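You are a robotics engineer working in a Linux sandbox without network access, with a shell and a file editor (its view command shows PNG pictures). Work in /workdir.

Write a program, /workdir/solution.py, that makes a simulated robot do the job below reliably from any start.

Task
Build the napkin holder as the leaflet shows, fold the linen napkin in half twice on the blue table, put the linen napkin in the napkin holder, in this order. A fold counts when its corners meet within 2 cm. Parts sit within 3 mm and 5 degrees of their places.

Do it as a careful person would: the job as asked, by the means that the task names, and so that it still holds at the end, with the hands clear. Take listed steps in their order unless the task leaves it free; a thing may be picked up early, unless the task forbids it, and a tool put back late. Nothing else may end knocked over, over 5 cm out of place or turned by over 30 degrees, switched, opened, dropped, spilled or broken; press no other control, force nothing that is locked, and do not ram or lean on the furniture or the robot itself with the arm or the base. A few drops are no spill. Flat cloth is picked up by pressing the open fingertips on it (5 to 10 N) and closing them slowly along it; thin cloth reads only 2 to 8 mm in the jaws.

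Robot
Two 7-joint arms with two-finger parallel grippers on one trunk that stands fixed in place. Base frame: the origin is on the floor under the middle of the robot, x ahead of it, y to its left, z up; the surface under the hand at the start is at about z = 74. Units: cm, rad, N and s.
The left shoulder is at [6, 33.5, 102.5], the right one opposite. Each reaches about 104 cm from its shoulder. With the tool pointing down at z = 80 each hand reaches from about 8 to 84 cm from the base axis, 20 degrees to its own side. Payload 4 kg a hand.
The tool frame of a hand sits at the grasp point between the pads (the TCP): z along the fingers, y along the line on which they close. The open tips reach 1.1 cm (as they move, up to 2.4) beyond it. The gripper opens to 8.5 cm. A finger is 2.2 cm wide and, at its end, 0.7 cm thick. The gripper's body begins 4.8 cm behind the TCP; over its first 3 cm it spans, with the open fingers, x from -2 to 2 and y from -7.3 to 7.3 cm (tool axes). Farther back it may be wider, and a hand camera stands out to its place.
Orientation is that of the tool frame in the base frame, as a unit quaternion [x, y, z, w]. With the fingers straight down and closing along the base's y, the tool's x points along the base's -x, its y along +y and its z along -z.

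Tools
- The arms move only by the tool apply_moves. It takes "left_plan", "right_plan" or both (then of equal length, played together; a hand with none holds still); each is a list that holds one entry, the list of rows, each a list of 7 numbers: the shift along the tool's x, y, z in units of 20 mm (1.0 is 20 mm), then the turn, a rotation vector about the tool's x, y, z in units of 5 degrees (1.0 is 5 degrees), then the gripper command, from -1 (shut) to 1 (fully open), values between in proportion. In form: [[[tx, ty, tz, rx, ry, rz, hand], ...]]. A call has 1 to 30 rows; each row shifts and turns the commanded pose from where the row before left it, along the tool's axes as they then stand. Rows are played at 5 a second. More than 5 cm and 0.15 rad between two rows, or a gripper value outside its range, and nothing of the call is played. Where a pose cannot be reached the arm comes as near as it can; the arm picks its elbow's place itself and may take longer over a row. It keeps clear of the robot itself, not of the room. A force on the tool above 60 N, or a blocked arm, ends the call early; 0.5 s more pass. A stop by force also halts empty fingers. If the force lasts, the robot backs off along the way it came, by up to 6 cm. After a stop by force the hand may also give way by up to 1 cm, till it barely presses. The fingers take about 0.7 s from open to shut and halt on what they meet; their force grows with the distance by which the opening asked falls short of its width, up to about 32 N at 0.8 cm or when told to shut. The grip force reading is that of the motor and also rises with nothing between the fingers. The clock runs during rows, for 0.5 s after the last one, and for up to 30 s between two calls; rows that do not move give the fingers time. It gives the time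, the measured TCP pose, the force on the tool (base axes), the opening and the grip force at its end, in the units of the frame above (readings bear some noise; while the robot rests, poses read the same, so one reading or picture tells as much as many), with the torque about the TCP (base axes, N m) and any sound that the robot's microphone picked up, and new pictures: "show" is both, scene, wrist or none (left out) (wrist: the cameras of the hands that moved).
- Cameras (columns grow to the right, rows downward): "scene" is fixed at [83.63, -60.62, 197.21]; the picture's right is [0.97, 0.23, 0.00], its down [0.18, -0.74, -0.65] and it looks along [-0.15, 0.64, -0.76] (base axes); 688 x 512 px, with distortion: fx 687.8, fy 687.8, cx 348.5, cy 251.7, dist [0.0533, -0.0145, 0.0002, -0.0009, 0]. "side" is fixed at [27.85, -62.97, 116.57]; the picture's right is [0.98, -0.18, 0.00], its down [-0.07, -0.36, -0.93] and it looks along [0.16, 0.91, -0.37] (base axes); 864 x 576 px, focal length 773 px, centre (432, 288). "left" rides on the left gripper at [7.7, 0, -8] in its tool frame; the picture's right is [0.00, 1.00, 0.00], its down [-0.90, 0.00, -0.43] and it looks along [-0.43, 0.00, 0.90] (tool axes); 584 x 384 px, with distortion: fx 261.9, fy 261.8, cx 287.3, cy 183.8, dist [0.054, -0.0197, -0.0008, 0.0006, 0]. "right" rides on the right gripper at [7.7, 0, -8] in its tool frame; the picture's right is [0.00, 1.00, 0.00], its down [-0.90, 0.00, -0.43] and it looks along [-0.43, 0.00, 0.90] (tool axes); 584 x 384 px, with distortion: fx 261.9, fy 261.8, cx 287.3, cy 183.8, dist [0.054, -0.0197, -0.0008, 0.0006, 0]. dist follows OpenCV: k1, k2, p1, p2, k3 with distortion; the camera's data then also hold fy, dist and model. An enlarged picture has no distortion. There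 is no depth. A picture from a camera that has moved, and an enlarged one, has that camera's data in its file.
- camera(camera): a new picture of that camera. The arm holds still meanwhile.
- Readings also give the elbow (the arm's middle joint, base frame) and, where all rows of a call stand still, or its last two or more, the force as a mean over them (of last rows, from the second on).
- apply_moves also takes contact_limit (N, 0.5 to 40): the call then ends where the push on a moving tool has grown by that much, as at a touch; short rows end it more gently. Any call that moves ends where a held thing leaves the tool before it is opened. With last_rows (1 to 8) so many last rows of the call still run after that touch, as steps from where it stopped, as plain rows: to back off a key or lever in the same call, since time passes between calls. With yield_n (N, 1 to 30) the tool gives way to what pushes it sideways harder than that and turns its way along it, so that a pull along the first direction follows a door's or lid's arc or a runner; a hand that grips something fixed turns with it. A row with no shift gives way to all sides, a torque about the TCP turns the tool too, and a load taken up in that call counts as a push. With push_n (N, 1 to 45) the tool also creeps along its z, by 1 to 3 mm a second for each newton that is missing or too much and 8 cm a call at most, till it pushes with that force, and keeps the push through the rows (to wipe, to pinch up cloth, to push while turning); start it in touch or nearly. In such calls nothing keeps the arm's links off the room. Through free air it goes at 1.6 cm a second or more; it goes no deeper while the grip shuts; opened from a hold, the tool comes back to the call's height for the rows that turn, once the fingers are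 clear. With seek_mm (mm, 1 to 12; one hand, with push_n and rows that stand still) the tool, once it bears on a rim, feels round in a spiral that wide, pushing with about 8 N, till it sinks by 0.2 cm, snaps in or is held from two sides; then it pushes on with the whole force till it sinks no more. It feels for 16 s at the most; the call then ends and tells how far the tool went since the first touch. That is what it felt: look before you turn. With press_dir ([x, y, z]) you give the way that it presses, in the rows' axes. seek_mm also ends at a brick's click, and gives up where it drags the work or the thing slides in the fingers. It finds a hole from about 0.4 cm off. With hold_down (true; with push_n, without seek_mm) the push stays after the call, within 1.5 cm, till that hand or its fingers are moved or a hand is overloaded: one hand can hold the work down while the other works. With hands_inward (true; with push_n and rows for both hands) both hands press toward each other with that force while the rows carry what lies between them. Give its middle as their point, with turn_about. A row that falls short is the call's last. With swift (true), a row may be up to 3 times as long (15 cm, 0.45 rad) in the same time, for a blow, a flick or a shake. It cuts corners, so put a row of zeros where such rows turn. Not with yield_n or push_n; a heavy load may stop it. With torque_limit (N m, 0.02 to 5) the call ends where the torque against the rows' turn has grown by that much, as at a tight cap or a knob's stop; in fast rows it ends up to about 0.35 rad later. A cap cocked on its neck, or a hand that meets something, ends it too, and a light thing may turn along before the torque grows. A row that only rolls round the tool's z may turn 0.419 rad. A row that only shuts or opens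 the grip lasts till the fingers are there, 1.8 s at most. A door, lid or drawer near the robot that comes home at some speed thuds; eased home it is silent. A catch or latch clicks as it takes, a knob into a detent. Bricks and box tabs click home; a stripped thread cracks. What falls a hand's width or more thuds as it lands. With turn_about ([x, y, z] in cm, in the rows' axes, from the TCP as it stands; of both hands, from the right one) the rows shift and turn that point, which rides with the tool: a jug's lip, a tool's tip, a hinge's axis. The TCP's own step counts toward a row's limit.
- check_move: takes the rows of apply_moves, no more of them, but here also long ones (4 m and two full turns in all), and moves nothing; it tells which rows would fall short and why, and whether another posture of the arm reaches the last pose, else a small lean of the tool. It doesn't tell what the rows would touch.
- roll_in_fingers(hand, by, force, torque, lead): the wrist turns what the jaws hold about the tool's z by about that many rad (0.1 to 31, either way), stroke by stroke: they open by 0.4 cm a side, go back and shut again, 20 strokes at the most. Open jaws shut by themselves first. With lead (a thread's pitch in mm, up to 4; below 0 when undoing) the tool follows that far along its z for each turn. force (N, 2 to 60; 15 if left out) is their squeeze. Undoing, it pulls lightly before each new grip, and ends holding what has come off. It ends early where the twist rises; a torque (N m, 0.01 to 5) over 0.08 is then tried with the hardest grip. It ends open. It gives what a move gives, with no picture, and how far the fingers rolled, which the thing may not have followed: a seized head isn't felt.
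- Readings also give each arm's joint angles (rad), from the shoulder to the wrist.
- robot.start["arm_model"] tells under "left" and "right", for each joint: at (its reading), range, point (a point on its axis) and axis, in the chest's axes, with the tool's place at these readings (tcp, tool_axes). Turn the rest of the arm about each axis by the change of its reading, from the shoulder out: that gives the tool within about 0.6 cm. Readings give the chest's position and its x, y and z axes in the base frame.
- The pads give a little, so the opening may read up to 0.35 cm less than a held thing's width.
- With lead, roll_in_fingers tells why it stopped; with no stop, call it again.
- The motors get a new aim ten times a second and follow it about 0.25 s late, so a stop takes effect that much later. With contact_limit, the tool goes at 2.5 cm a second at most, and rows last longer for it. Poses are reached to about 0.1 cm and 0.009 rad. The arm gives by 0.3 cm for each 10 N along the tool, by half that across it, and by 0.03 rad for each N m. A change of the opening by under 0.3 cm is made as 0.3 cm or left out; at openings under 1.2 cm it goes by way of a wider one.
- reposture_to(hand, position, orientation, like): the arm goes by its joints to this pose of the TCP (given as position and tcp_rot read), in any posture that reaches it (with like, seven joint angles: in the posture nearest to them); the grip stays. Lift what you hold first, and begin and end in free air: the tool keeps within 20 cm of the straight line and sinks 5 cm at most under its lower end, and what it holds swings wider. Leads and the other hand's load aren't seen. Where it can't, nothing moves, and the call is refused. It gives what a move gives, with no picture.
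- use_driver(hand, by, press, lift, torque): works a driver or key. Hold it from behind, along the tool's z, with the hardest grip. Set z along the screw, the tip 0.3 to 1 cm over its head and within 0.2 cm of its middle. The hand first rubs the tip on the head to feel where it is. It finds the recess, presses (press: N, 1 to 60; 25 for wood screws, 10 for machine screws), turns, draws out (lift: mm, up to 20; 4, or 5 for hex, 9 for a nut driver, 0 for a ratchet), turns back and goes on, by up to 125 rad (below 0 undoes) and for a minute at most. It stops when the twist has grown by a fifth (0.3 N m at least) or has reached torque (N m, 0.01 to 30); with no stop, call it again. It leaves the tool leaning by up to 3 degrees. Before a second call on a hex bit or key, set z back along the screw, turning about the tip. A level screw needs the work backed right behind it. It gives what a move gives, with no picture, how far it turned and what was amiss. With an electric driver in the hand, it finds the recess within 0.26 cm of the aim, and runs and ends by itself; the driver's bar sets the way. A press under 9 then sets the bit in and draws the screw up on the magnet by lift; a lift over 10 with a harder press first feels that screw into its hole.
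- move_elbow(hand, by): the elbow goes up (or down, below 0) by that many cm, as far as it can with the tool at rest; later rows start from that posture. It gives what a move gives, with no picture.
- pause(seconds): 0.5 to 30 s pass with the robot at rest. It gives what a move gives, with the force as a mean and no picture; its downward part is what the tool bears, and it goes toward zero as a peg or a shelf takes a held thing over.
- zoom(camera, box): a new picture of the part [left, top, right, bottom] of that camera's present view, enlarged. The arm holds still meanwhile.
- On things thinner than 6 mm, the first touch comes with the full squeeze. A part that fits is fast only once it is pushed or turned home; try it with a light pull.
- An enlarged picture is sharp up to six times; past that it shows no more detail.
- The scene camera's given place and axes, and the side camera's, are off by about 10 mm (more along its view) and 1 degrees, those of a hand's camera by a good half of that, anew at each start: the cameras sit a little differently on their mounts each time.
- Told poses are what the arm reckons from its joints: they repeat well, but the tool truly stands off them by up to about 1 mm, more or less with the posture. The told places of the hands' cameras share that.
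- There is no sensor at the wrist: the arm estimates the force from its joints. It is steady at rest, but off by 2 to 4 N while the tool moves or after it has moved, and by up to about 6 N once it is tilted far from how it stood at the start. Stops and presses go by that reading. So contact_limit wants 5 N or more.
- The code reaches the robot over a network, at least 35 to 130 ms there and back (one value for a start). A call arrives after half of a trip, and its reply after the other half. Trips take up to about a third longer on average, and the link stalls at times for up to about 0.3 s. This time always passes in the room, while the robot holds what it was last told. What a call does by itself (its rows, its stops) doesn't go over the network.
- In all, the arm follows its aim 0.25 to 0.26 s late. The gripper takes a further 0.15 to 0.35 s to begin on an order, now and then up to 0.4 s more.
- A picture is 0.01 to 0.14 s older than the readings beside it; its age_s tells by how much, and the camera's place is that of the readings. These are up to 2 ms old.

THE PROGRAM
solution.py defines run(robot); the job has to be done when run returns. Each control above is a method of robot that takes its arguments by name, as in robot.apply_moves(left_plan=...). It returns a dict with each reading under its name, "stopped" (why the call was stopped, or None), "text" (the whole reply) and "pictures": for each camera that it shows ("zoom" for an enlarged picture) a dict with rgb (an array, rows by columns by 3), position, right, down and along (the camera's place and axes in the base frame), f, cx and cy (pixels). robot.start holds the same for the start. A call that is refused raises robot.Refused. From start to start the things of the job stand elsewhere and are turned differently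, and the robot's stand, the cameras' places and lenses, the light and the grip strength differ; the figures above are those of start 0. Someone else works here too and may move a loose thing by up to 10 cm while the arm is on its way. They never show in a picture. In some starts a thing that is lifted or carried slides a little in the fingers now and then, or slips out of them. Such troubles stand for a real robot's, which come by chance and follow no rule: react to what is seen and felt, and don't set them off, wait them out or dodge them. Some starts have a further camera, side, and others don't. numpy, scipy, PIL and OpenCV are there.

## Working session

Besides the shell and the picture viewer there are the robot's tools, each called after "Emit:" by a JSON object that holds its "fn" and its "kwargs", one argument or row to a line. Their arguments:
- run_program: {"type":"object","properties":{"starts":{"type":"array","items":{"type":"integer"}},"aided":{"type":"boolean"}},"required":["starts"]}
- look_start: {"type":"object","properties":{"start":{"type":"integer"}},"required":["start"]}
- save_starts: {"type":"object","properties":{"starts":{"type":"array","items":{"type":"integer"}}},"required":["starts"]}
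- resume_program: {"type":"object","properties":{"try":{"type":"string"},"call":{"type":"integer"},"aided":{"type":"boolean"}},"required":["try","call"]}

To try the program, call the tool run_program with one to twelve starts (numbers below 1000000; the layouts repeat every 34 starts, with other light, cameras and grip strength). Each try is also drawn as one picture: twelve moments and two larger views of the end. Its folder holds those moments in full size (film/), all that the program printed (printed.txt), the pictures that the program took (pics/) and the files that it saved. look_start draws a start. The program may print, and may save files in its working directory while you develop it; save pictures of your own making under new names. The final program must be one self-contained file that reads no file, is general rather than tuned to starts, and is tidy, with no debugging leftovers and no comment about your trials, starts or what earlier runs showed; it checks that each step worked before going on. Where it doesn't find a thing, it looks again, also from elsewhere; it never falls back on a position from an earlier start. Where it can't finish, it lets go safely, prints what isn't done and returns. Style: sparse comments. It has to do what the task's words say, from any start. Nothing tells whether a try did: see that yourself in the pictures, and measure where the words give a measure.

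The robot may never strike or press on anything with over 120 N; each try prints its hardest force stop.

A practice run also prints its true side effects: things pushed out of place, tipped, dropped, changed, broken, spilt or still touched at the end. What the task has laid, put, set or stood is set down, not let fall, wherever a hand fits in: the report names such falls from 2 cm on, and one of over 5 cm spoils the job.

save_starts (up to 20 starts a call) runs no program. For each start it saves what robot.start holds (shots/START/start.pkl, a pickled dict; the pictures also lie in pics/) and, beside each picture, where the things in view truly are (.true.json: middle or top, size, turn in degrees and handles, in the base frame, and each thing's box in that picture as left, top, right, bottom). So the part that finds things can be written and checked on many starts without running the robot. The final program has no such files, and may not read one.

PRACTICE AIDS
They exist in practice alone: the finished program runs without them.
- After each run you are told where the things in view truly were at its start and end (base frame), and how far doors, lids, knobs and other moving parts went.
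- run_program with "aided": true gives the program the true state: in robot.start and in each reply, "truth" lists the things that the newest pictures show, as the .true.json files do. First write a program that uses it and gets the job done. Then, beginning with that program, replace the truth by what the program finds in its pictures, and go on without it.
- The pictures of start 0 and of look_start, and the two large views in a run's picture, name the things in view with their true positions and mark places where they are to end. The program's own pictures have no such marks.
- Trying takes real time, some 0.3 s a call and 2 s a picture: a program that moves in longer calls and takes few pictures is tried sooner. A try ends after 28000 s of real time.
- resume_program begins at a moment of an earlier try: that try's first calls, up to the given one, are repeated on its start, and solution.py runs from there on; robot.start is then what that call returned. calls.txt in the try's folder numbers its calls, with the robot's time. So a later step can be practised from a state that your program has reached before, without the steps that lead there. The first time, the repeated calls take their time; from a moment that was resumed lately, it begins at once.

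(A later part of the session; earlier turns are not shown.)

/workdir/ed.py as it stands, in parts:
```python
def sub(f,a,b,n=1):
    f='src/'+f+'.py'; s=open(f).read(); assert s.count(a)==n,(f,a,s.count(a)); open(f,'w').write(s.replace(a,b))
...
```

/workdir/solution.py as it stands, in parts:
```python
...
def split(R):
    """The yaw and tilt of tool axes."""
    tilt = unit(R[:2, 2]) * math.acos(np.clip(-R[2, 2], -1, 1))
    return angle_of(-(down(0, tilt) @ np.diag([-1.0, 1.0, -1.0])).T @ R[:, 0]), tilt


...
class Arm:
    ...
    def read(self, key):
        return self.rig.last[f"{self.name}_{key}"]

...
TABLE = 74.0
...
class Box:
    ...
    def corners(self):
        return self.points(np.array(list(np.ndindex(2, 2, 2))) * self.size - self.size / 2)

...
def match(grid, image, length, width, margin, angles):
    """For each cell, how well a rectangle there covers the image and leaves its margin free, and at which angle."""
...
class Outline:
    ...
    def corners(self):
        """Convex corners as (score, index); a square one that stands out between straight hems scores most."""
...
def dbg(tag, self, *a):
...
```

```bash
cd /workdir && cat src/stray.py src/cloth.py
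```

```text
def contrast(view, size, wood):
    """From -1 to 1: slats are paler than their ground; posts are darker than the base, and neither blue nor yellow."""
    level = view.rgb[..., 1:].mean(2).astype(np.uint8)
    ground = cv2.medianBlur(level, 81) + 8.0
    if size is SLAT:
        return np.clip(np.log((level + 8.0) / ground) / 0.25, -1, 1).astype(np.float32)
    dark = (0.75 - level / np.maximum(ground, wood)) / 0.1
    return np.clip(np.min([dark, view.thing, (0.64 - view.warm) / 0.08, (view.light - 35) / 20], 0), -0.3, 1).astype(np.float32)


def spot_stray(room, views, size, base, known, shoulder):
    """The score and the place of the likeliest part other than the known ones, in any attitude on the table or the base."""
    grid, found = room.grid, []
    wood = np.median([v.sample(v.rgb[..., 1:].mean(2), v.project(base.centre)) for v in views if v.sample(v.free, v.project(base.centre))])
    images = [contrast(v, size, wood) for v in views]
    for v, image in zip(views, images):
        for box in known:
            cv2.fillConvexPoly(image, cv2.convexHull(v.project(box.corners()).astype(np.int32)), 0)

    def edges(box, span):
        return [Edges(v, box, box.outline(v, True), v.colour, span, 0.7, known) for v in views]
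    allowed = room.top & (room.leaflet_gap(np.dstack([grid.xy, np.full(room.top.shape, TABLE)])) > 1.5) | grid.fill(base.footprint(), 1)
    allowed &= (np.linalg.norm(grid.xy - shoulder[:2], axis=2) < 75) & (grid.xy[..., 0] < room.foot[0] + 3)
    floors = (TABLE, BASE_TOP, BASE_TOP + 1.4, BASE_TOP + 2.8) if size is SLAT else (TABLE, BASE_TOP)
    for floor, axes in itertools.product(floors, (np.eye(3), turn((1, 0, 0) if size is SLAT else (0, 1, 0), QUARTER))):
        extent = np.abs(axes) @ size
        layers = [grid.seen(v, image, floor + extent[2]) for v, image in zip(views, images)]
        top = sum(m * ok for m, ok in layers) / np.maximum(sum(ok for _, ok in layers), 2).astype(np.float32)
        score, angle = match(grid, top, extent[0], extent[1], 0.8, np.arange(0, math.pi, 0.1 if extent[0] < 10 else 0.04))
        score[~allowed] = 0
        for _ in range(2 if size is SLAT else 4):
            k = np.unravel_index(np.argmax(score), score.shape)
            if score[k] < 0.25:
                break
            rough = Box(size, at(grid.xy[k], floor + extent[2] / 2), turn(UP, angle[k]) @ axes)
            box, share = fit(rough.moved, np.array([1, 1, 0.4, 0.15, 0.15, 0.3]), edges, (6, 4, 3, 2, 2))
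            if grid.value(allowed, box.centre) > 0.5 and all(np.median(o.gap(box.spine())) > 0.2 for o in known):
                found.append((share + 0.3 * min(score[k], 0.8) - 0.15 * max(0, TABLE - box.corners()[:, 2].min()), box, share, score[k], rough))
            score[grid.fill(rough.footprint(), 1.5)] = 0
    found.sort(key=lambda f: -f[0])
    dbg('strays', None, found)
    return found[0][:2] if found else (0, None)


SIDE, DOG_EAR, UNSEEN, PATIENCE = 35.5, 0.9, (0.75, 0.75), 2600
X, Y = np.eye(2)


def tip_of(arm):
    return arm.p + arm.R[:, 2] * tip_reach(arm.opening)


def tip_pose(arm, tip, yaw, lean=(0.0, 0.0), way=None):
    """The pose with the shut fingertips at tip, leaning as given and then this way as far as the reach requires."""
    tip = np.asarray(tip, float)
    way = heading(arm.bearing(tip)) if way is None else way
    for a in sorted(np.arange(-25, 65) * 0.02, key=abs):
        R = down(yaw, np.asarray(lean) + way * a)
        p = tip - R[:, 2] * tip_reach(0)
        if -43 < arm.stretch(p, R) < -1 and arm.bend(p, R) < 1.9:
            break
    return p, R


def within(arm, p, R):
    """The pose, drawn back towards the shoulder as far as the reach requires."""
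    return p - at(heading(arm.plane(p, R)), 0) * 1.1 * max(arm.stretch(p, R) + 0.7, 0), R


def raised(arm, z):
    return within(arm, at(arm.p, max(arm.p[2], z)), arm.R)


def apart(one, other):
    """Roughly the gap between two hands in these poses."""
    balls = np.array([(0, 0, 0, 2.5), (0, 4, -6, 3.3), (0, -4, -6, 3.3), (7.7, 0, -9, 4), (0, 0, -14, 5.5), (0, 0, -22, 6), (0, 0, -31, 6.5), (0, 0, -40, 6.5)])
    a, b = (p + balls[:, :3] @ R.T for p, R in (one, other))
    return (np.linalg.norm(a[:, None] - b, axis=2) - balls[:, 3] - balls[:, 3:]).min()


def pinch_pose(arm, spot, yaw, width, least=0.0):
    """Open fingertips on the spot; the hand leans about the line on which they close, so that both touch."""
    outward = heading(yaw) @ heading(arm.bearing(spot))
    way = heading(yaw) * np.sign(outward) if abs(outward) > 0.4 or least else heading(arm.bearing(spot))
    R = tip_pose(arm, spot, yaw, way * least, way)[1]
    low_edge = at(R[:2, 0] * np.clip(-R[2, 0] * 8, -1, 1), -1.1 * abs(R[2, 0]) - (width / 2 + 0.5) * abs(R[2, 1]))
    return spot - low_edge - R[:, 2] * tip_reach(width), R


def jaw_pose(point, R, width, finger=1):
    """The pose with the pad of the lower (1) or the upper (-1) fingertip at this point."""
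    return point + R[:, 1] * np.sign(R[2, 1]) * finger * width / 2 - R[:, 2] * tip_reach(width), R


def overhead(arm, centre, height, yaw=-QUARTER, lean=(0.0, 0.0)):
    """The pose from which the hand's camera has this point of the table in the middle of its free field."""
    for a in np.arange(0, 0.8, 0.02):
        R = down(yaw, lean + heading(arm.bearing(centre)) * a)
        ray = R @ [-0.25, 0, 0.99]
        p = at(centre, TABLE) + ray * height / ray[2] - R @ [7.7, 0, -8]
        if arm.stretch(p, R) < -1:
            break
    return p, R


def doubt(near, far, skew):
    """How much speaks against folding now, from the curls of the near and far corners (right, left) and the shear."""
    return np.maximum(np.r_[near, far, -skew] - (0.75, 1.0, 1.2, 0.6, -0.1), 0) @ (1.5, 0.5, 0.5, 3, 1)


def yellow(view):
    """From -1 to 1: the napkin against the blue top."""
    warm = (view.warm - np.interp(view.light, (480, 700), (0.14, 0.03))) / 0.05
    return np.clip(np.minimum(warm, (view.tint - 10) / 5), -1, 1).astype(np.float32)


def lemon(view):
    """From -1 to 1: the napkin against wood, which is redder."""
    hue = view.colour ** 2 @ [-1, 3, -2] / (view.light + 12)
    return np.clip((hue - np.interp(view.light, (600, 720), (0.28, 0.14))) / 0.05, -1, 1).astype(np.float32)


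class Outline:
    """The napkin's outline on a level plane, anticlockwise in steps of STEP."""
    STEP = 0.2

    def __init__(self, grid, mask, known):
        contours, _ = cv2.findContours(mask.astype(np.uint8), cv2.RETR_EXTERNAL, cv2.CHAIN_APPROX_NONE)
        line = max(contours, key=cv2.contourArea)[:, 0, ::-1] * grid.cell + grid.lo
        line = ndimage.gaussian_filter1d(line, 1.0, axis=0, mode="wrap")
        area = cv2.contourArea(line.astype(np.float32), True)
        line = np.vstack([line, line[:1]])[::1 if area > 0 else -1]
        run = np.r_[0, np.cumsum(np.linalg.norm(np.diff(line, axis=0), axis=1))]
        self.points = np.stack([np.interp(np.arange(0, run[-1], self.STEP), run, c) for c in line.T], 1)
        self.area, self.centre = abs(area), grid.xy[mask].mean(0)
        self.seen = grid.value(grid.grown(~known, 0.45), self.points, 1) < 0.5

    def along(self, k, by):
        return self.points[(k + np.round(np.asarray(by) / self.STEP).astype(int)) % len(self.points)]

    def inward(self, k):
        return perp(unit(self.along(k, 1.2) - self.along(k, -1.2)))

    def straight(self, k, sense, slack=0.35):
        """How far the outline runs straight from point k, and in which direction."""
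        for length in np.arange(2.0, 40, 0.4):
            line = self.along(k, sense * np.arange(0.8, length + 0.5, self.STEP))
            way = unit(line[-1] - line[0])
            if np.abs((line - line[0]) @ perp(way)).max() > slack or not self.seen[(k + sense * int(length / self.STEP)) % len(self.seen)]:
                break
        return length, unit(self.along(k, sense * min(length, 8)) - self.along(k, sense * 0.8))

    def corners(self):
        """Convex corners as (score, index); a square one that stands out between straight hems scores most."""
        ahead, behind = (np.roll(self.points, -s * 12, 0) - self.points for s in (1, -1))
        bend = wrap(np.arctan2(*ahead.T[::-1]) - np.arctan2(*-behind.T[::-1]))
        found = []
        for k in np.flatnonzero((bend == ndimage.maximum_filter1d(bend, 21, mode="wrap")) & (bend > 0.7) & self.seen):
            (a, one), (b, other) = self.straight(k, 1), self.straight(k, -1)
            found.append((min(a, b, 7) + 0.3 * min(max(a, b), 12) - 6 * abs(one @ other) + 0.4 * dist(self.points[k], self.centre), k))
        return sorted(found, reverse=True)

    def dog_ear(self, k):
        """Where the hems beside point k would meet, the way inward from there, and how much is missing."""
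        hems = [self.along(k, sense * np.arange(5.5, 13, self.STEP)) for sense in (1, -1)]
        one, other = (unit(hem[-12:].mean(0) - hem[:12].mean(0)) for hem in hems)
        bowed = max(np.ptp(hem @ perp(way)) for hem, way in zip(hems, (one, other)))
        if abs(one @ other) > 0.2 or bowed > 0.7:
            return self.points[k], self.inward(k), 0.0
        corner = hems[0].mean(0) + one * np.linalg.solve(np.c_[one, -other], hems[1].mean(0) - hems[0].mean(0))[0]
        return corner, unit(one + other), np.linalg.norm(self.points - corner, axis=1).min()

    def near_corners(self):
        return [int(np.argmax(self.points @ (-1, side))) for side in (-0.8, 0.8)]

    def hem(self, through, way, half=2.0):
        """Where the outline crosses the line through a point, going this way."""
        d = self.points - through
        along = (d @ way)[(np.abs(d @ perp(way)) < half) & (d @ way > 0)]
        if not len(along):
            raise Mishap("the napkin does not lie where it should")
        return through + way * np.median(along[along > along.max() - 2.5])

    def notches(self):
        """How far the outline stays from the corners of the enclosing rectangle, the left ones first."""
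        corners = cv2.boxPoints(cv2.minAreaRect(self.points.astype(np.float32)))
        return np.array([np.linalg.norm(self.points - c, axis=1).min() for c in corners[np.argsort(-corners[:, 1])]])

    def frame(self, way):
        """The middle, the axis nearest to this way and the two extents of the enclosing rectangle."""
        centre, _, degrees = cv2.minAreaRect(self.points.astype(np.float32))
        axis = spun(way, wrap(math.radians(degrees) - angle_of(way), QUARTER))
        return np.array(centre), axis, np.ptp(self.points @ axis), np.ptp(self.points @ perp(axis))
```

```bash
cd /workdir && cat src/build.py
```

```text
ASIDE = np.array([26.0, -34.0, 108.0]), down(-2.5)


def hand_points(p, R, width, dense=False):
    """Points on the fingers, the gripper's body, the camera and the wrist."""
    y, tip = width / 2, tip_reach(width)
    half = [(x, y + dy, tip - dz) for x in (-1.1, 0, 1.1) for dy, dz in ((0, 0), (0.7, 0), (0.9, 1.5), (1.2, 3.2))]
    half += [(x, b, z) for x in (-2, 2) for b, z in ((y + 3.6, tip - 5), (6.3 + width / 8.5, -5.5), (6.3 + width / 8.5, -7.8))]
    half += [(10.5, 3, -7), (10.5, 3, -12), (5, 3, -6.5)] + [(x, b, z) for x, b in ((6, 0), (4, 4), (0, 6), (-4, 4), (-6, 0)) for z in (-14, -22)]
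    if dense:
        half += [(x, b, z) for x in (-2, 2) for b in (1, 2.5, 4, 5.5) for z in (-4, -5.5, -7, -8.5)]
        half += [(x, b, z) for x, b in ((-4, 0), (-3.5, 2), (-2.5, 4)) for z in np.arange(-18, -9, 1.5)]
    return p + np.array(half + [(x, -b, z) for x, b, z in half]) @ R.T


class Builder:
    """Puts the slats and posts into the base with the left hand."""

    def __init__(self, rig):
        self.rig, self.arm = rig, rig.left
        self.base = self.room = self.held = self.origin = self.open = None
        self.loose, self.filled, self.uncovered = [], [], False
        self.chance = np.random.default_rng(0)

    def free_sockets(self, size):
        return [s for s in (GROOVES if size is SLAT else HOLES) if s not in self.filled]

    def seat(self, socket, base=None):
        base = base or self.base
        size, sunk = (POST, 1.2) if all(socket) else (SLAT, 0.9)
        return Box(size, base.points(at(socket, (BASE[2] + size[2]) / 2 - sunk)), base.axes @ turn(UP, 0 if socket[1] else QUARTER))

    def seated(self, base=None):
        return [self.seat(s, base) for s in self.filled]

    def view_from(self, arm, p, yaw, tilt=(0, 0)):
        rise = [(at(arm.p, 92), None)] if arm.p[2] < 90 else []
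        arm.width = 8.5 if arm.p[2] >= 90 else arm.width
        arm.via(rise + [(p, down(yaw, tilt))])
        return arm.look()

    def circle(self, arm, centre, yaws):
        """Views of the base from different sides, heights and leans."""
        plan = zip(yaws, (96, 101, 95, 99), (6, -6, 7, -7), (0.0, -0.25, 0.1, -0.15))
        return [self.view_from(arm, at(centre + perp(heading(yaw)) * side - heading(yaw) * lean * 20, z), yaw, heading(yaw) * lean) for yaw, z, side, lean in plan]

    def survey(self):
        stations = [((50, 26, 102), -4.7), ((56, 45, 104), -3.1), ((48, 72, 102), -1.5), ((42, 58, 102), -0.1), ((44, 38, 102), -0.7)]
        if dist(self.arm.p, stations[0][0]) > dist(self.arm.p, stations[-2][0]):
            stations.reverse()
        return [self.view_from(self.arm, p, yaw) for p, yaw in stations]

    def get_bearings(self):
        left, right = self.rig.left, self.rig.right
        first = [right.look()]
        for p, yaw in (((40, 10, 108), -0.1), ((50, -2, 108), -4.4), (None, None)):
            self.base = spot_base(first)
            if self.base or p is None:
                break
            first.append(self.view_from(right, p, yaw))
        if not self.base:
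            raise Trouble("the holder's base was not found")
        centre = self.base.centre[:2]
        theirs = first + self.circle(right, centre, (-0.2, -1.4, -2.5, -3.4))
        right.go(*ASIDE)
        survey = self.survey()
        ours = self.circle(left, centre, (-4.7, -3.6, -2.4, -1.4))
        self.base, fixes, share = calibrate([ours + survey, theirs], spot_base(ours[-2:] + theirs[-2:]) or self.base)
        dbg('cal', self, share, fixes)
        if share < 0.6:
            raise Trouble("the cameras could not be checked against the base")
        left.fix, right.fix = fixes
        self.room = Room(survey + ours + theirs)
        self.find_parts(survey)

    def find_parts(self, views):
        grid = self.room.grid
        allowed = self.room.top & ~grid.fill(self.base.footprint(), 0.3)
        blue = np.any([(m < -0.5) & ok for m, ok in (grid.seen(v, v.thing, TABLE) for v in views)], 0)
        self.loose, self.open = [], grid.depth(allowed & blue)
        for size in (SLAT, POST):
            if self.free_sockets(size):
                for box in spot_parts(grid, views, allowed, size, np.eye(3))[:len(self.free_sockets(size))]:
                    self.loose.append(box)
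                    allowed &= ~grid.fill(box.footprint(), 0.8)
        dbg('parts', self)

    def find_base(self, views):
        before, rough = self.base, spot_base(views)
        if rough:
            self.base = rough.shifted((0, 0, wrap(rough.yaw - before.yaw, QUARTER) - (rough.yaw - before.yaw)))
            if self.refit_base(views, (18, 10, 5, 3, 2)):
                return True
        self.base = before
        return self.refit_base(views, (10, 5, 3, 2))

    def refit_base(self, views, spans=(5, 3, 2)):
        hidden = self.seated() + ([self.held_box()] if self.held else [])
        sockets = self.free_sockets(SLAT) + self.free_sockets(POST)

        def edges(base, span):
            return base_edges(views, base, span, sockets, hidden) if sockets else holder_edges(views, base, self.seated(base), span)
        base, share = fit(self.base.shifted, np.array([1, 1, 0.05]), edges, spans)
        dbg('base', self, base, share)
        if share > 0.6:
            self.base = base
        return share > 0.6

    def held_box(self, held=None):
        held, p, R = held or self.held, self.arm.p, self.arm.R
        return Box(held.size, p + R @ held.centre, R @ held.axes)

    @staticmethod
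    def tool_for(held, box):
        R = box.axes @ held.axes.T
        return box.centre - R @ held.centre, R

    def cost(self, held, box, width, others, least=-0.35):
        """How awkward it is to hold the box there with this grasp; infinite where it cannot be done."""
        p, R = self.tool_for(held, box)
        stretch, room = self.arm.stretch(p + 4 * UP, R), self.arm.wrist_room(p, R)
        points = hand_points(p, R, width)
        body = points[np.linalg.norm(points - p, axis=1) > 7]
        gap = min([self.room.leaflet_gap(points).min() - 1, body[:, 2].min() - TABLE - 1.5] + [o.gap(points).min() for o in others])
        bend = max(self.arm.bend(q, R) for q in (p + UP * 6, p - R[:, 2] * 7))
        if not -44 < stretch < 0.5 or room < 0.4 or gap < least or bend > 1.97 or p[0] - WRIST * R[0, 2] < 13:
            return math.inf
        return max(0, stretch + 2) * 0.4 + 4 * max(0, 0.5 - gap) + 2 * max(0, 0.8 - room)

    def goals(self, held):
        """The seats that this grasp can fill, with their cost."""
        out, turns = [], 2 if held.size is SLAT else 4
        for socket in self.free_sockets(held.size):
            for k in range(turns):
                goal = self.seat(socket).shifted((0, 0, 2 * math.pi * k / turns))
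                out.append((self.cost(held, Box(goal.size, goal.centre + UP * 0.8, goal.axes), goal.size[1] + 0.8, self.seated()), socket, goal))
        return [g for g in out if g[0] < math.inf]

    def plan(self, parts):
        """The part and the grasp that are easiest to take and to put in."""
        options = []
        for part in parts:
            slat = part.size is SLAT
            others = [o for o in self.loose if o is not part] + self.seated() + [self.base]
            for shift in (2.0, 3.5, 5.0, 6.5) if slat else (0.0,):
                for lean in (0, 0.15, -0.15, 0.3, -0.3, 0.45, -0.45):
                    R = down(math.pi, (lean, 0))
                    p = np.array([shift, 0, part.size[2] / 2 - 1.55]) - R[:, 2] * tip_reach(part.size[1])
                    held = Box(part.size, -R.T @ p, R.T)
                    goals = self.goals(held)
                    for k in range(0, 4, 2 if slat else 1):
                        box = part.shifted((0, 0, k * math.pi / 2))
                        take = self.cost(held, box, part.size[1] + 1.6, others) + 3 * abs(lean) + 0.1 * shift
                        roll = self.arm.unwound(*self.tool_for(held, box))
                        for put, socket, goal in goals:
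                            swing = abs(self.arm.unwound(*self.tool_for(held, goal)) - roll)
                            options.append((take + put + 0.1 * swing, part, box, held))
        best = min(options, key=lambda o: o[0], default=(math.inf,))
        return best[1:] if best[0] < math.inf else None

    def travel(self, p, R):
        """Goes over everything on the table, and turns only well away from the leaflet."""
        arm, z = self.arm, max(p[2], 86)
        limit = self.room.foot[0] - (14 if self.held and self.held.size is SLAT else 4)
        start, end = (np.array([min(q[0], limit), q[1], z]) for q in (arm.p, p))
        return arm.via([(at(arm.p, max(arm.p[2], z)), None), (start, None), (end, R), (at(p, z), R), (p, R)], level=True)

    def arrive(self, p, R):
        for _ in range(3):
            self.arm.go(p, R, step=2.5)
            if dist(self.arm.p, p) < 0.07 and np.linalg.norm(rotvec(self.arm.R.T @ R)) < 0.008:
                break

    def take(self, part, box, held):
        arm, width = self.arm, part.size[1]
        others = [o for o in self.loose if o is not part]
        p, R = self.tool_for(held, box)
        arm.width = width + 3
        self.travel(p + UP * 6.5, R)
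        for _ in range(2):
            found, share = settle([arm.look()], box, (12, 6, 3, 2), others)
            dbg('part', self, found, share)
            if share < 0.6:
                return False
            shift, box = dist(found.centre, box.centre), found
            p, R = self.tool_for(held, box)
            if shift < 0.6:
                break
            arm.go(p + UP * 6.5, R)
        arm.go(p + UP * 2.2, R, width=width + 1.6)
        if arm.go(p, R, step=0.6, contact_limit=8):
            arm.go(p + UP * 8)
            return False
        arm.grip(0)
        self.loose.remove(part)
        if abs(arm.opening - width) > 0.3:
            arm.grip(width + 1.6)
            arm.go(p + UP * 8)
            return False
        R = arm.R
        self.held = Box(part.size, R.T @ (box.centre - arm.p), R.T @ box.axes)
        self.origin = box
        arm.go(arm.p + UP * 7.5, step=2.5)
        dbg('lifted', self)
        return True

    def holding(self):
        if self.held and abs(self.arm.opening - self.held.size[1]) > 0.35:
            self.held = None
        return self.held is not None

    def put_in(self):
        arm = self.arm
        for _ in range(3):
            goals = self.goals(self.held) if self.holding() else []
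            if not goals:
                return False
            roll = arm.unwound(arm.p, arm.R)
            _, socket, goal = min(goals, key=lambda g: g[0] + 0.1 * abs(arm.unwound(*self.tool_for(self.held, g[2])) - roll))
            p, R = self.tool_for(self.held, goal)
            aside = at(unit(self.base.centre[:2] - goal.centre[:2]) * 4 + unit(R[:2, 0]) * 3, 0) if goal.size is SLAT else 0
            self.travel(p + UP * 7 + aside, R)
            if not self.holding():
                return False
            yaw = goal.yaw - self.base.yaw
            if self.refit_base([arm.look()]):
                goal = self.seat(socket)
                return self.insert(socket, goal.shifted((0, 0, self.base.yaw + yaw - goal.yaw)))
            arm.go(at(self.base.centre * 0.6 + arm.p * 0.4, 102))
            self.find_base([arm.look()])
        return False

    def insert(self, socket, goal):
        arm = self.arm
        p, R = self.tool_for(self.held, goal)
        sunk = BASE_TOP - goal.centre[2] + goal.size[2] / 2
        arm.go(p + UP * 7, R)
        self.arrive(p + UP * 3.2, R)
        dbg('hover', self, goal)
        if not self.holding():
            return False
        arm.via([(p + UP * (sunk + 0.3), R)] + [(p + UP * z, R) for z in np.arange(sunk + 0.1, -0.2, -0.21)], step=0.45, contact_limit=12)
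        dbg('seek', self, goal)
        if arm.p[2] - p[2] > sunk - 0.35 and self.holding():
            arm.push(10, seek_mm=3.5)
            dbg('seek', self, goal)
        if arm.p[2] - p[2] > sunk - 0.3 or not self.holding():
            arm.go(p + UP * 7, step=2)
            return False
        return self.press_home(socket, self.held_box(), goal)

    def press_home(self, socket, part, goal):
        """Lets go, and presses with the shut fingertips, whose height then tells whether the part is home."""
        arm, R = self.arm, self.arm.R
        arm.go(arm.p + UP * 0.1, width=goal.size[1] + 0.9)
        self.held = None
        lowest = R[:, 2] * tip_reach(0) + R[:, 0] * np.clip(-R[2, 0] * 8, -0.9, 0.9)
        p = at(part.centre, goal.centre[2] + goal.size[2] / 2) - lowest
        arm.via([(arm.p + UP * 3.2, None), (p + UP * 2.2, R)])
        arm.go(p + UP * 1.4, R, width=0)
        arm.go(p - UP * 0.9, R, step=0.3, contact_limit=7)
        arm.push(20)
        proud = arm.p[2] - p[2]
        dbg('press', self, goal, proud)
        arm.go(arm.p + UP * 5)
        if abs(proud) < 0.3:
            self.filled.append(socket)
        return abs(proud) < 0.3

    def set_down(self, box):
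        arm = self.arm
        p, R = self.tool_for(self.held, box)
        self.travel(p + UP * 7.5, R)
        arm.go(p + UP * 3, R)
        arm.go(p - UP * 0.6, R, step=0.4, contact_limit=9)
        arm.grip(box.size[1] + 1.6, rows=3)
        self.held = None
        arm.go(arm.p + UP * 7)
        self.loose.append(box)

    def slide_base(self, offset, moves):
        """Pushes on the base's left side with the open fingertips, this far from its middle, through these level moves."""
        arm, base = self.arm, self.base
        skew = wrap(base.yaw, QUARTER)
        R, out = down(skew - QUARTER), at(heading(skew + QUARTER), 0)
        p = at(base.centre[:2] + heading(skew) * offset, TABLE + 0.6 + tip_reach(8.5)) + out * (BASE[1] / 2 + 1.2)
        held = Box(BASE, R.T @ (base.centre - p), R.T @ base.axes)
        arm.width = 8.5
        self.travel(p + out * 2.3 + UP * 8, R)
        arm.go(p + out * 2.3, R, step=2)
        arm.via([(p, R)] + [self.tool_for(held, base.shifted(move)) for move in moves], step=0.5, spin=0.03, contact_limit=26)
        dbg('pushed', self, offset, moves[-1], arm.force)
        arm.via([(arm.p + (0, 1.5, z), None) for z in (0, 12)])
        self.base = base.shifted(moves[-1])
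        if not self.look_at_holder(arm)[1]:
            raise Trouble("the holder was not found again")

    def look_at_holder(self, arm):
        """A view of the holder from above, and whether the holder was found in it."""
        arm.width = 8.5
        for yaw in (-2.2, -1.6, -3.0, -4.2):
            arm.via([raised(arm, 90), overhead(arm, self.base.centre[:2], 40, yaw)])
            view = arm.look()
            if self.find_base([view]):
                return view, True
        return view, False

    def make_room(self):
        """Sets the holder square at the table's right edge, so that the right hand can work beside it."""
        for _ in range(3):
            skew, corners = wrap(self.base.yaw, QUARTER), self.base.footprint()
            room = corners[:, 1].min() - self.room.right + 0.2
            shift = min(corners[:, 1].max() - 17, room)
            if abs(skew) > 0.17 and room > -4:
                lever = heading(skew) * math.copysign(9.4, skew)
                self.slide_base(math.copysign(7.5, skew), [at(spun(lever, a) - lever, a) for a in -skew * np.linspace(0.2, 1, 5)])
            elif shift > 1.5:
                self.slide_base(0, [np.array([0, -shift, -skew * min(1, shift / 4)])])
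            else:
                return

    def build(self):
        self.get_bearings()
        for _ in range(22):
            size = SLAT if self.free_sockets(SLAT) else POST
            if not self.free_sockets(size):
                return
            plan = self.plan([b for b in self.loose if b.size is size])
            taken = plan and self.take(*plan)
            if not (taken and self.put_in()):
                dbg('failed', self)
                if self.holding():
                    self.set_down(self.origin)
                self.recover(size, plan[0] if plan and not taken else None)
        raise Trouble("the holder is not complete")

    def recover(self, size, missed):
        """Looks at everything again, and brings out a part that has fallen, stands awkwardly or is hidden."""
        views = self.survey() + self.circle(self.arm, self.base.centre[:2], (-4.7, -3.6, -2.4, -1.4))
        self.find_base(views[-4:])
        self.find_parts(views)
        ours, known = [b for b in self.loose if b.size is size], self.loose + self.seated()
        lacking = len(ours) < len(self.free_sockets(size))
        score, stray = spot_stray(self.room, views, size, self.base, known, self.arm.shoulder) if lacking else (0, None)
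        awkward = [b for b in ours if missed and dist(b.centre, missed.centre) < 1] if self.plan(ours) else ours
        # A doubtful sighting is tried only when a look under the napkin has brought nothing.
        if score > (0.72 if self.uncovered and not ours else 0.96):
            self.uncovered = False
            Rescuer(self).rescue(stray, views)
        elif awkward:
            self.loose.remove(awkward[0])
            Rescuer(self).rescue(awkward[0], views)
        elif not ours:
            self.uncovered = True
            Folder(self).move_aside()
            self.find_parts(self.survey())


def grip_height(height, lean):
    """Where a fingertip that leans by this much takes a thing of this height."""
    return max(min(height - 1.55, 0.7 * height), 0.25 + 1.1 * math.sin(lean))


class Rescuer:
    """Stands a fallen part up on a free spot of the table, a quarter turn at a time; a slat goes by way of its end."""

    def __init__(self, builder):
        self.builder, self.arm, self.room = builder, builder.arm, builder.room
        self.others = builder.loose + builder.seated() + [builder.base]

    def grasps(self, box, tip_over):
        """The cost, the grasp, the opening and the part's axes afterwards for the best way to take it at each lean."""
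        best, height = {}, box.size[box.up]
        for across, along in itertools.permutations({0, 1, 2} - {box.up}):
            width, length = box.size[across], box.size[along]
            if width > 5 or tip_over and length < 3:
                continue
            leans = (0, 0.3) if not tip_over else (0.67, 0.8, 0.9) if box.size is POST else (1.1, 1.25) if height > 20 else (0.35, 0.5)
            for sense, flip, lean, lift, play in itertools.product((1, -1), (0, math.pi), leans, (0, 0.4), (3.6, 2.4, 1.2)):
                way = box.axes[:, along] * sense
                R = down(angle_of(way) + flip, way[:2] * lean)
                axes = turn(np.cross(UP, way), QUARTER * tip_over) @ box.axes
                for shift in [length / 2 - grip_height(length, QUARTER - lean)] if tip_over else (0, length / 7, length / 3.5):
                    p = box.centre + way * shift + UP * (grip_height(height, lean) + lift - height / 2) - R[:, 2] * tip_reach(width)
                    held = Box(box.size, R.T @ (box.centre - p), R.T @ box.axes)
                    cost = self.builder.cost(held, box, width + play, self.others, 0.15) + 3 * lift - 0.5 * play + 0.2 * width
                    # A little chance keeps a grasp that failed from being chosen again and again.
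                    cost += self.builder.chance.uniform(0, 0.8) + (0 if tip_over else 2 * lean + 3 * shift / length)
                    if cost < best.get((flip, lean), [math.inf])[0]:
                        best[flip, lean] = cost, held, width + play, axes
        return list(best.values())

    def plan(self, box, tip_over):
        """A grasp and a free spot from which the part can be taken again."""
        builder, grid, options = self.builder, self.room.grid, []
        spots = grid.xy[::15, ::15].reshape(-1, 2)
        spots = spots[(spots[:, 0] < self.room.foot[0] - 11) & (np.abs(np.linalg.norm(spots - self.arm.shoulder[:2], axis=1) - 45) < 13)]
        for take, held, opening, axes in self.grasps(box, tip_over):
            for xy, yaw in itertools.product(spots[np.argsort(-grid.value(builder.open, spots))[:20]], np.arange(18) * math.pi / 9):
                goal = Box(box.size, at(xy, 0), turn(UP, yaw) @ axes).resting(TABLE)
                space = grid.value(builder.open, goal.spine()).min()
                if space > 2.5:
                    cost = take + builder.cost(held, goal, opening, self.others) + 0.5 * max(0, 8 - space) + 0.02 * dist(xy, box.centre[:2])
                    options.append((cost, held, opening, goal))
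        for cost, held, opening, goal in sorted(options, key=lambda o: o[0])[:60]:
            if cost < math.inf and (builder.plan([goal.upright()]) if goal.up == 2 else len(self.grasps(goal, True)) > 1):
                return held, opening, goal
        return None

    def rise(self, z):
        self.arm.via([(self.arm.p + UP * 6, None)] * bool(self.builder.held) + [within(self.arm, at(self.arm.p, z), down(split(self.arm.R)[0]))], level=True)

    def ferry(self, p, R, z):
        """Travels high, and with the hand upright meanwhile."""
        self.rise(max(z, self.arm.p[2]))
        self.builder.travel(*within(self.arm, at(p, z), down(split(R)[0])))
        self.arm.via([(p, R)], 3, level=True)

    def move(self, box, tip_over, held, opening, goal):
        """Takes the part and sets it down at the goal; tells whether that worked, or gives None if the fingers did not get around it."""
        builder, arm = self.builder, self.arm
        p, R = builder.tool_for(held, box)
        z = 103 if tip_over and box.size is SLAT else 92
        dbg('shift', builder, tip_over, box.centre, goal.centre, opening, split(R), split(builder.tool_for(held, goal)[1]))
        arm.width = opening
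        self.ferry(p - R[:, 2] * 7, R, z)
        arm.go(p - R[:, 2] * 3.5, R)
        if arm.go(p, R, step=0.6, contact_limit=8):
            arm.go(arm.p + UP * 0.2)
        done = None
        if dist(arm.p, p) < (0.4 if tip_over else 0.8):
            arm.grip(0, rows=5)
            arm.grip(0)
            dbg('lifted', builder)
            width = arm.opening
            if width > 0.8:
                builder.held = Box(box.size, R.T @ (box.centre - arm.p), R.T @ box.axes)
                p, R = builder.tool_for(builder.held, goal)
                self.ferry(p + UP * 5, R, z)
                arm.go(p + UP * (1 if tip_over else 2.5), R, step=2)
                arm.go(p - UP * 1.5, R, step=0.3, contact_limit=8)
                done = abs(arm.opening - np.abs(held.axes[1]) @ box.size) < 0.35
            dbg('lifted', builder)
            builder.held = None
            arm.grip(min(max(width, 1.2) + 2, opening), rows=6)
        arm.go(arm.p - arm.R[:, 2] * 7, step=2)
        self.rise(z)
        return done

    def nudge(self, box):
        """Drags a hemmed-in part into the open, with the shut fingertips on its top."""
        arm, room = self.arm, self.room
        walls = [o for o in self.others if o.corners()[:, 2].max() > box.corners()[:, 2].min() + 0.8]

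        def space(shift):
            moved = box.spine() + at(shift, 0)
            gaps = [o.gap(moved - at(shift, 0) * t).min() for o in walls for t in (0, 0.5)]
            return np.sum(np.minimum(gaps, 4)) + 9 * room.grid.value(room.top, moved).min() - 0.1 * dist(moved[7, :2], (room.near + 18, 35))
        shift = at(max((heading(a) * 4 for a in np.arange(16) * math.pi / 8), key=space), 0)
        spot = at(box.centre + shift * 0.06, box.centre[2] + box.size[box.up] / 2)
        along = angle_of(box.spine()[-1] - box.centre)
        poses = [pinch_pose(arm, spot, along + flip, 0) for flip in (0, math.pi)]
        p, R = max(poses, key=lambda pose: arm.wrist_room(*pose))
        dbg('nudge', self.builder, box.centre, shift)
        arm.width = 0
        self.ferry(p + UP * 5, R, 90)
        arm.go(p + UP * 1.2, R)
        arm.go(p - UP, R, step=0.3, contact_limit=6)
        arm.rig.play({arm: [(arm.p + shift * t, R, 0) for t in np.r_[0, 0, np.linspace(0, 1, 12)]]}, push_n=6, press_dir=[*map(float, -R[2])])
        arm.go(arm.p + UP * 6)

    def rescue(self, box, views):
        bottom = box.centre[2] - box.size[box.up] / 2
        on_table = bottom < TABLE + 0.5 and all(o.gap(box.resting(TABLE).spine()).min() > 0.5 for o in self.others)
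        box = box.resting(TABLE if on_table else BASE_TOP if abs(bottom - BASE_TOP) < 0.5 else max(bottom, TABLE))
        if on_table and box.up != 2:
            box = settle(views, box, (3, 2), self.others[:-1])[0]
        for _ in range(2):
            plan = on_table and box.up != 2 and self.plan(box, True)
            tip_over, plan = bool(plan), plan or self.plan(box, False)
            done = self.move(box, tip_over, *plan) if plan else None
            if done is None and box.size[box.up] < 5:
                self.nudge(box)
            if done and plan[-1].up == 2:
                self.builder.loose.append(plan[-1].upright())
            if not (done and tip_over and plan[-1].up == 0):
                return
            box = plan[-1]
```

```bash
cd /workdir && cat src/base.py; cat ed.py undef.py
```

```text
import itertools
import math
import re

import cv2
import numpy as np
from scipy import ndimage, optimize
from scipy.spatial.transform import Rotation as Rot

UP = np.array([0.0, 0.0, 1.0])
QUARTER, WRIST = math.pi / 2, 31.0


class Trouble(Exception):
    """The job cannot be finished."""


class Mishap(Trouble):
    """A step did not work; the work goes on from a fresh look."""


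def unit(v):
    v = np.asarray(v, float)
    return v / (np.linalg.norm(v) + 1e-12)


def capped(v, length):
    return unit(v) * min(np.linalg.norm(v), length)


def dist(a, b):
    return float(np.linalg.norm(np.asarray(a, float) - np.asarray(b, float)))


def wrap(a, period=2 * math.pi):
    return (a + period / 2) % period - period / 2


def heading(a):
    return np.array([math.cos(a), math.sin(a)])


def angle_of(v):
    return math.atan2(v[1], v[0])


def perp(v):
    return np.array([-v[1], v[0]])


def spun(v, a):
    return np.asarray(v) * math.cos(a) + perp(v) * math.sin(a)


def at(xy, z):
    return np.array([xy[0], xy[1], z], float)


def turn(axis, a):
    return Rot.from_rotvec(unit(axis) * a).as_matrix()


def rotvec(R):
    return Rot.from_matrix(R).as_rotvec()


def down(yaw, tilt=(0.0, 0.0)):
    """Fingers down with the camera looking along yaw; tilt (rad, level vector) swings the tips that way."""
    return Rot.from_rotvec([tilt[1], -tilt[0], 0]).as_matrix() @ turn(UP, yaw) @ np.diag([-1.0, 1.0, -1.0])


def split(R):
    """The yaw and tilt of tool axes."""
    tilt = unit(R[:2, 2]) * math.acos(np.clip(-R[2, 2], -1, 1))
    return angle_of(-(down(0, tilt) @ np.diag([-1.0, 1.0, -1.0])).T @ R[:, 0]), tilt


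def tip_reach(width):
    """How far the fingertips stand beyond the TCP at this opening."""
    return math.sqrt(5.715 ** 2 - (width / 2 - 0.49) ** 2) - 3.25


class Leg:
    def __init__(self, p, shift, yaw, change, tilt, bend, level):
        self.p, self.shift, self.yaw, self.change, self.tilt, self.bend, self.level = p, shift, yaw, change, tilt, bend, level
        self.length, self.angle = np.linalg.norm(shift), abs(change) + np.linalg.norm(bend)

    def pose(self, t):
        lean = self.tilt + self.bend * t
        if self.level:
            lean = (1 - t) * spun(self.tilt, self.change * t) + t * spun(self.tilt + self.bend, self.change * (t - 1))
        return self.p + self.shift * t, down(self.yaw + self.change * t, lean)


class Arm:
    def __init__(self, rig, name):
        self.rig, self.name = rig, name
        self.width = 8.5
        self.shoulder = np.array([6.0, 33.5 if name == "left" else -33.5, 102.5])
        self.roll_sign = -1 if name == "left" else 1
        self.fix, self.cast = np.zeros(6), None

    def read(self, key):
        return self.rig.last[f"{self.name}_{key}"]

    p = property(lambda self: np.array(self.read("position"), float))
    R = property(lambda self: Rot.from_quat(self.read("tcp_rot")).as_matrix())
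    q = property(lambda self: np.array(self.read("joint angles"), float))
    force = property(lambda self: np.array(self.read("ft_force"), float))
    opening = property(lambda self: float(self.read("gripper_width")))

    def rows(self, poses):
        p, R, out = self.p, self.R, []
        for pn, Rn, w in poses:
            shift, spin = capped(R.T @ (pn - p), 4.9), capped(rotvec(R.T @ Rn), 0.148)
            out.append([*map(float, shift / 2), *map(float, spin / math.radians(5)), float(np.clip(w / 4.25 - 1, -1, 1))])
            p, R = p + R @ shift, R @ Rot.from_rotvec(spin).as_matrix()
        return out

    def bearing(self, p):
        return angle_of(np.asarray(p)[:2] - self.shoulder[:2])

    def plane(self, p, R):
        """The direction from the shoulder to the wrist."""
        return self.bearing(p - WRIST * R[:, 2])

    def wrist_room(self, p, R):
        """How far the wrist's roll stays from its stop, which lies where the camera faces the shoulder."""
        return abs(wrap(split(R)[0] - self.plane(p, R)))

    def stretch(self, p, R):
        """How far the wrist would stand beyond its reach."""
        return dist(p - WRIST * R[:, 2], self.shoulder) - 71

    def bend(self, p, R):
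        """How far the wrist would be bent, with the elbow up."""
        d = p - WRIST * R[:, 2] - self.shoulder
        length = np.linalg.norm(d)
        rise = math.asin(d[2] / length) - math.acos(np.clip((length ** 2 - 782) / (62.9 * length), -1, 1))
        return math.acos(at(unit(d[:2]) * math.cos(rise), math.sin(rise)) @ R[:, 2])

    def look(self):
        picture = self.rig.call("camera", camera=self.name)["pictures"][self.name]
        if self.cast is None:
            self.cast = View(picture, self.fix, self.opening).colour_cast()
        return View(picture, self.fix, self.opening, self.cast)

    def unwound(self, p, R):
        return self.plane(p, R) + (split(R)[0] - self.plane(p, R)) % (2 * math.pi) - 2 * math.pi

    def legs(self, goals, level=False):
        """Straight legs through the goals, rolling the way the wrist can; level keeps a held thing level."""
        p, R, out = self.p, self.R, []
        yaw, tilt = split(R)
        mid = self.plane(p, R) - math.pi + self.q[6] * self.roll_sign
        yaw = mid + wrap(yaw - mid)
        for pn, Rn in goals:
            pn, Rn = (p if pn is None else np.asarray(pn, float)), (R if Rn is None else Rn)
            change, bend = self.unwound(pn, Rn) - yaw, split(Rn)[1] - tilt
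            if abs(wrap(change)) < 0.05 and dist(p, pn) < 12:
                change = wrap(change)
            out.append(Leg(p, pn - p, yaw, change, tilt, bend, level))
            p, R, yaw, tilt = pn, Rn, yaw + change, tilt + bend
        return out

    def go(self, p=None, R=None, width=None, step=4.5, spin=0.14, **kw):
        if width is not None:
            self.width = width
        return self.via([(p, R)], step, spin, **kw)

    def via(self, goals, step=4.5, spin=0.14, level=False, **kw):
        return self.rig.move({self: goals}, step, spin, level, **kw)

    def push(self, force, rows=4, **kw):
        return self.rig.play({self: [(self.p, self.R, self.width)] * rows}, push_n=force, press_dir=[*map(float, -self.R[2])], **kw)

    def grip(self, width, rows=1, **kw):
        widths = np.linspace(self.width, width, rows + 1)[1:]
        return self.rig.play({self: [(self.p, self.R, w) for w in widths]}, **kw)


class Rig:
    def __init__(self, robot):
        self.robot = robot
        self.last = dict(robot.start)
        self.left, self.right = Arm(self, "left"), Arm(self, "right")

    def call(self, name, **kw):
        try:
            reply = getattr(self.robot, name)(**kw)
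        except self.robot.Refused as refusal:
            raise Mishap(f"a call was refused: {refusal}") from refusal
        self.last.update(reply)
        return reply

    def move(self, goals, step=4.5, spin=0.14, level=False, **kw):
        """Moves one or both hands through their goals, in step with each other."""
        paths = {arm: [] for arm in goals}
        for k, legs in enumerate(zip(*(arm.legs(g, level) for arm, g in goals.items()))):
            if k == 0 or any(leg.length > 0.2 or leg.angle > 0.002 for leg in legs):
                n = max(1, math.ceil(max(max(leg.length / step, leg.angle / spin) for leg in legs)))
                for arm, leg in zip(goals, legs):
                    paths[arm] += [(*leg.pose(t), arm.width) for t in np.arange(1, n + 1) / n]
        return self.play(paths, **kw)

    def play(self, paths, **kw):
        """Plays pose lists for one or both arms, going on after a row that fell short; gives the reason for a stop, if any."""
        n, done, shortfalls = max(map(len, paths.values())), 0, 0
        paths = {a: ps + [ps[-1]] * (n - len(ps)) for a, ps in paths.items()}
        while done < n:
            size = math.ceil((n - done) / math.ceil((n - done) / 30))
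            reply = self.call("apply_moves", **{f"{a.name}_plan": [a.rows(ps[done:done + size])] for a, ps in paths.items()}, **kw)
            short = re.search(r"\(row (\d+):.*short by", reply["text"])
            done, shortfalls = done + (int(short[1]) if short else size), shortfalls + bool(short)
            for a, ps in paths.items():
                a.width = ps[done - 1][2]
            if reply["stopped"] or shortfalls > 5:
                return reply["stopped"] or "out of reach"
        return None
def sub(f,a,b,n=1):
    f='src/'+f+'.py'; s=open(f).read(); assert s.count(a)==n,(f,a,s.count(a)); open(f,'w').write(s.replace(a,b))
def between(f,a,b,new):
    f='src/'+f+'.py'; s=open(f).read(); i=s.index(a); j=s.index(b,i+1) if b else len(s); open(f,'w').write(s[:i]+new+s[j:])
import ast,builtins,sys,re
src=open('solution.py').read(); t=ast.parse(src)
names={n.id for n in ast.walk(t) if isinstance(n,ast.Name) and isinstance(n.ctx,ast.Store)}|{n.name for n in ast.walk(t) if isinstance(n,(ast.FunctionDef,ast.ClassDef))}|{a.arg for n in ast.walk(t) if isinstance(n,ast.arguments) for a in n.args+n.kwonlyargs+([n.vararg] if n.vararg else [])+([n.kwarg] if n.kwarg else [])}|{(a.asname or a.name) for n in ast.walk(t) if isinstance(n,(ast.Import,ast.ImportFrom)) for a in n.names}|{n.name for n in ast.walk(t) if isinstance(n,ast.ExceptHandler)}
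print('undefined',{n.id for n in ast.walk(t) if isinstance(n,ast.Name) and n.id not in names and not hasattr(builtins,n.id)})
attrs={n.attr for n in ast.walk(t) if isinstance(n,ast.Attribute) and isinstance(n.ctx,ast.Store)}|names
print('self.?',{n.attr for n in ast.walk(t) if isinstance(n,ast.Attribute) and isinstance(n.value,ast.Name) and n.value.id in('self','outline','arm','rig','grid','view','left','right','room') and n.attr not in attrs})
defs=[n.name for n in ast.walk(t) if isinstance(n,(ast.FunctionDef,ast.ClassDef))]
print('unused',[d for d in defs if len(re.findall(r'\b'+d+r'\b',src))<2])
```

```bash
cd /workdir && cp -r src src_bak_077 && python3 - <<'E'
from ed import *
sub('stray',"""                found.append((share + 0.3 * min(score[k], 0.8) - 0.15 * max(0, TABLE - box.corners()[:, 2].min()), box, share, score[k], rough))
""","""                found.append((share + 0.3 * min(score[k], 0.8) - 0.15 * max(0, TABLE - box.corners()[:, 2].min()), box))
""")
sub('stray',"""    found.sort(key=lambda f: -f[0])
    dbg('strays', None, found)
    return found[0][:2] if found else (0, None)
""","""    return max(found, key=lambda f: f[0], default=(0, None))
""")
E
cat > final.py <<'E'
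import re,py_compile
text=''.join(open(f'src/{n}.py').read() for n in 'base vision parts stray build cloth fold'.split())
text=''.join(l for l in text.splitlines(True) if not re.match(r'\s*dbg\(',l))
assert 'dbg' not in text and 'truth' not in text
open('solution.py','w').write(text)
py_compile.compile('solution.py',doraise=True)
print(len(text.splitlines()),'lines')
E
python3 final.py && python3 undef.py; python3 -m pyflakes solution.py 2>&1 | head; grep -n "#" solution.py | head -40; grep -n "print(" solution.py; grep -n "open(\|imwrite\|pickle\|save" solution.py; grep -n "optimize\.\|ndimage\.\|itertools\.\|re\.search" solution.py | cut -c1-60 | head -20
```

```text
1856 lines
undefined set()
self.? set()
unused []
python3.13: No module named pyflakes
243:        # Sun bleaches the blue top to white, so bright pixels must be truly warm to count as a thing.
962:        # A doubtful sighting is tried only when a look under the napkin has brought nothing.
1003:                    # A little chance keeps a grasp that failed from being chosen again and again.
1354:        # The tips reach farther as they close, so the hand backs off in step.
1485:        # The first corner along the outline has no cloth lying on its hem.
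1521:                # A pinch on a creased corner would crease it more.
1584:            # A slanted crease makes up for the shear in the cloth.
1602:        # Close to the trunk the right arm cannot go far to the left without meeting the other.
1605:        # The table's edge combs the far hem open.
1608:        # A shallow touchdown keeps the hems from turning under.
1645:                # The cloth draws back a little as it is lifted.
1702:        # The right hand stays a little high and leans as far as the holder allows, so that it does not drag the lower half.
1709:        # The left hand keeps the corners in place while the right one lets go.
1818:                # A draw turns the napkin over, which swaps its near and far corners and reverses its shear.
363:    def footprint(self):
541:        score[grid.fill(box.footprint(), 1.2 + extent[1] / 2)] = 0
607:    allowed = room.top & (room.leaflet_gap(np.dstack([grid.xy, np.full(room.top.shape, TABLE)])) > 1.5) | grid.fill(base.footprint(), 1)
624:            score[grid.fill(rough.footprint(), 1.5)] = 0
704:        allowed = self.room.top & ~grid.fill(self.base.footprint(), 0.3)
711:                    allowed &= ~grid.fill(box.footprint(), 0.8)
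928:            skew, corners = wrap(self.base.yaw, QUARTER), self.base.footprint()
1270:        self.table = (room.grid.value(room.top, grid.xy) > 0.5) & ~grid.fill(self.base.footprint(), 0.5)
1281:        for y in np.arange(self.base.footprint()[:, 1].max() + 3, 44, 0.5):
1386:            print("Moving the napkin aside:", mishap)
1763:        cloth = grid.grown(grid.grown((layer > 0) & seen, -0.45), 0.45) & grid.fill(self.base.footprint(), 3)
1764:        if np.sum(cloth & grid.fill(self.base.footprint(), -2.5)) * grid.cell ** 2 < 25:
1835:                print("Starting over:", mishap)
1849:        print("The holder is built, and the napkin lies in it, folded twice.")
1851:        print(f"Stopped, because {trouble}. Not done:", *["building the holder,"] * (len(builder.filled) < 7), "folding the napkin and putting it in.")
213:            short = re.search(r"\(row (\d+):.*short by",
318:        return ndimage.map_coordinates(image.astype(np.f
435:        x = optimize.least_squares(errors, x, loss="cauc
453:    for v, box in itertools.product(views, [base] + part
582:    blobs, n = ndimage.label(mask)
610:    for floor, axes in itertools.product(floors, (np.eye
990:        for across, along in itertools.permutations({0, 
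995:            for sense, flip, lean, lift, play in itertoo
1015:            for xy, yaw in itertools.product(spots[np.a
1188:        line = ndimage.gaussian_filter1d(line, 1.0, axi
1216:        for k in np.flatnonzero((bend == ndimage.maximu
```

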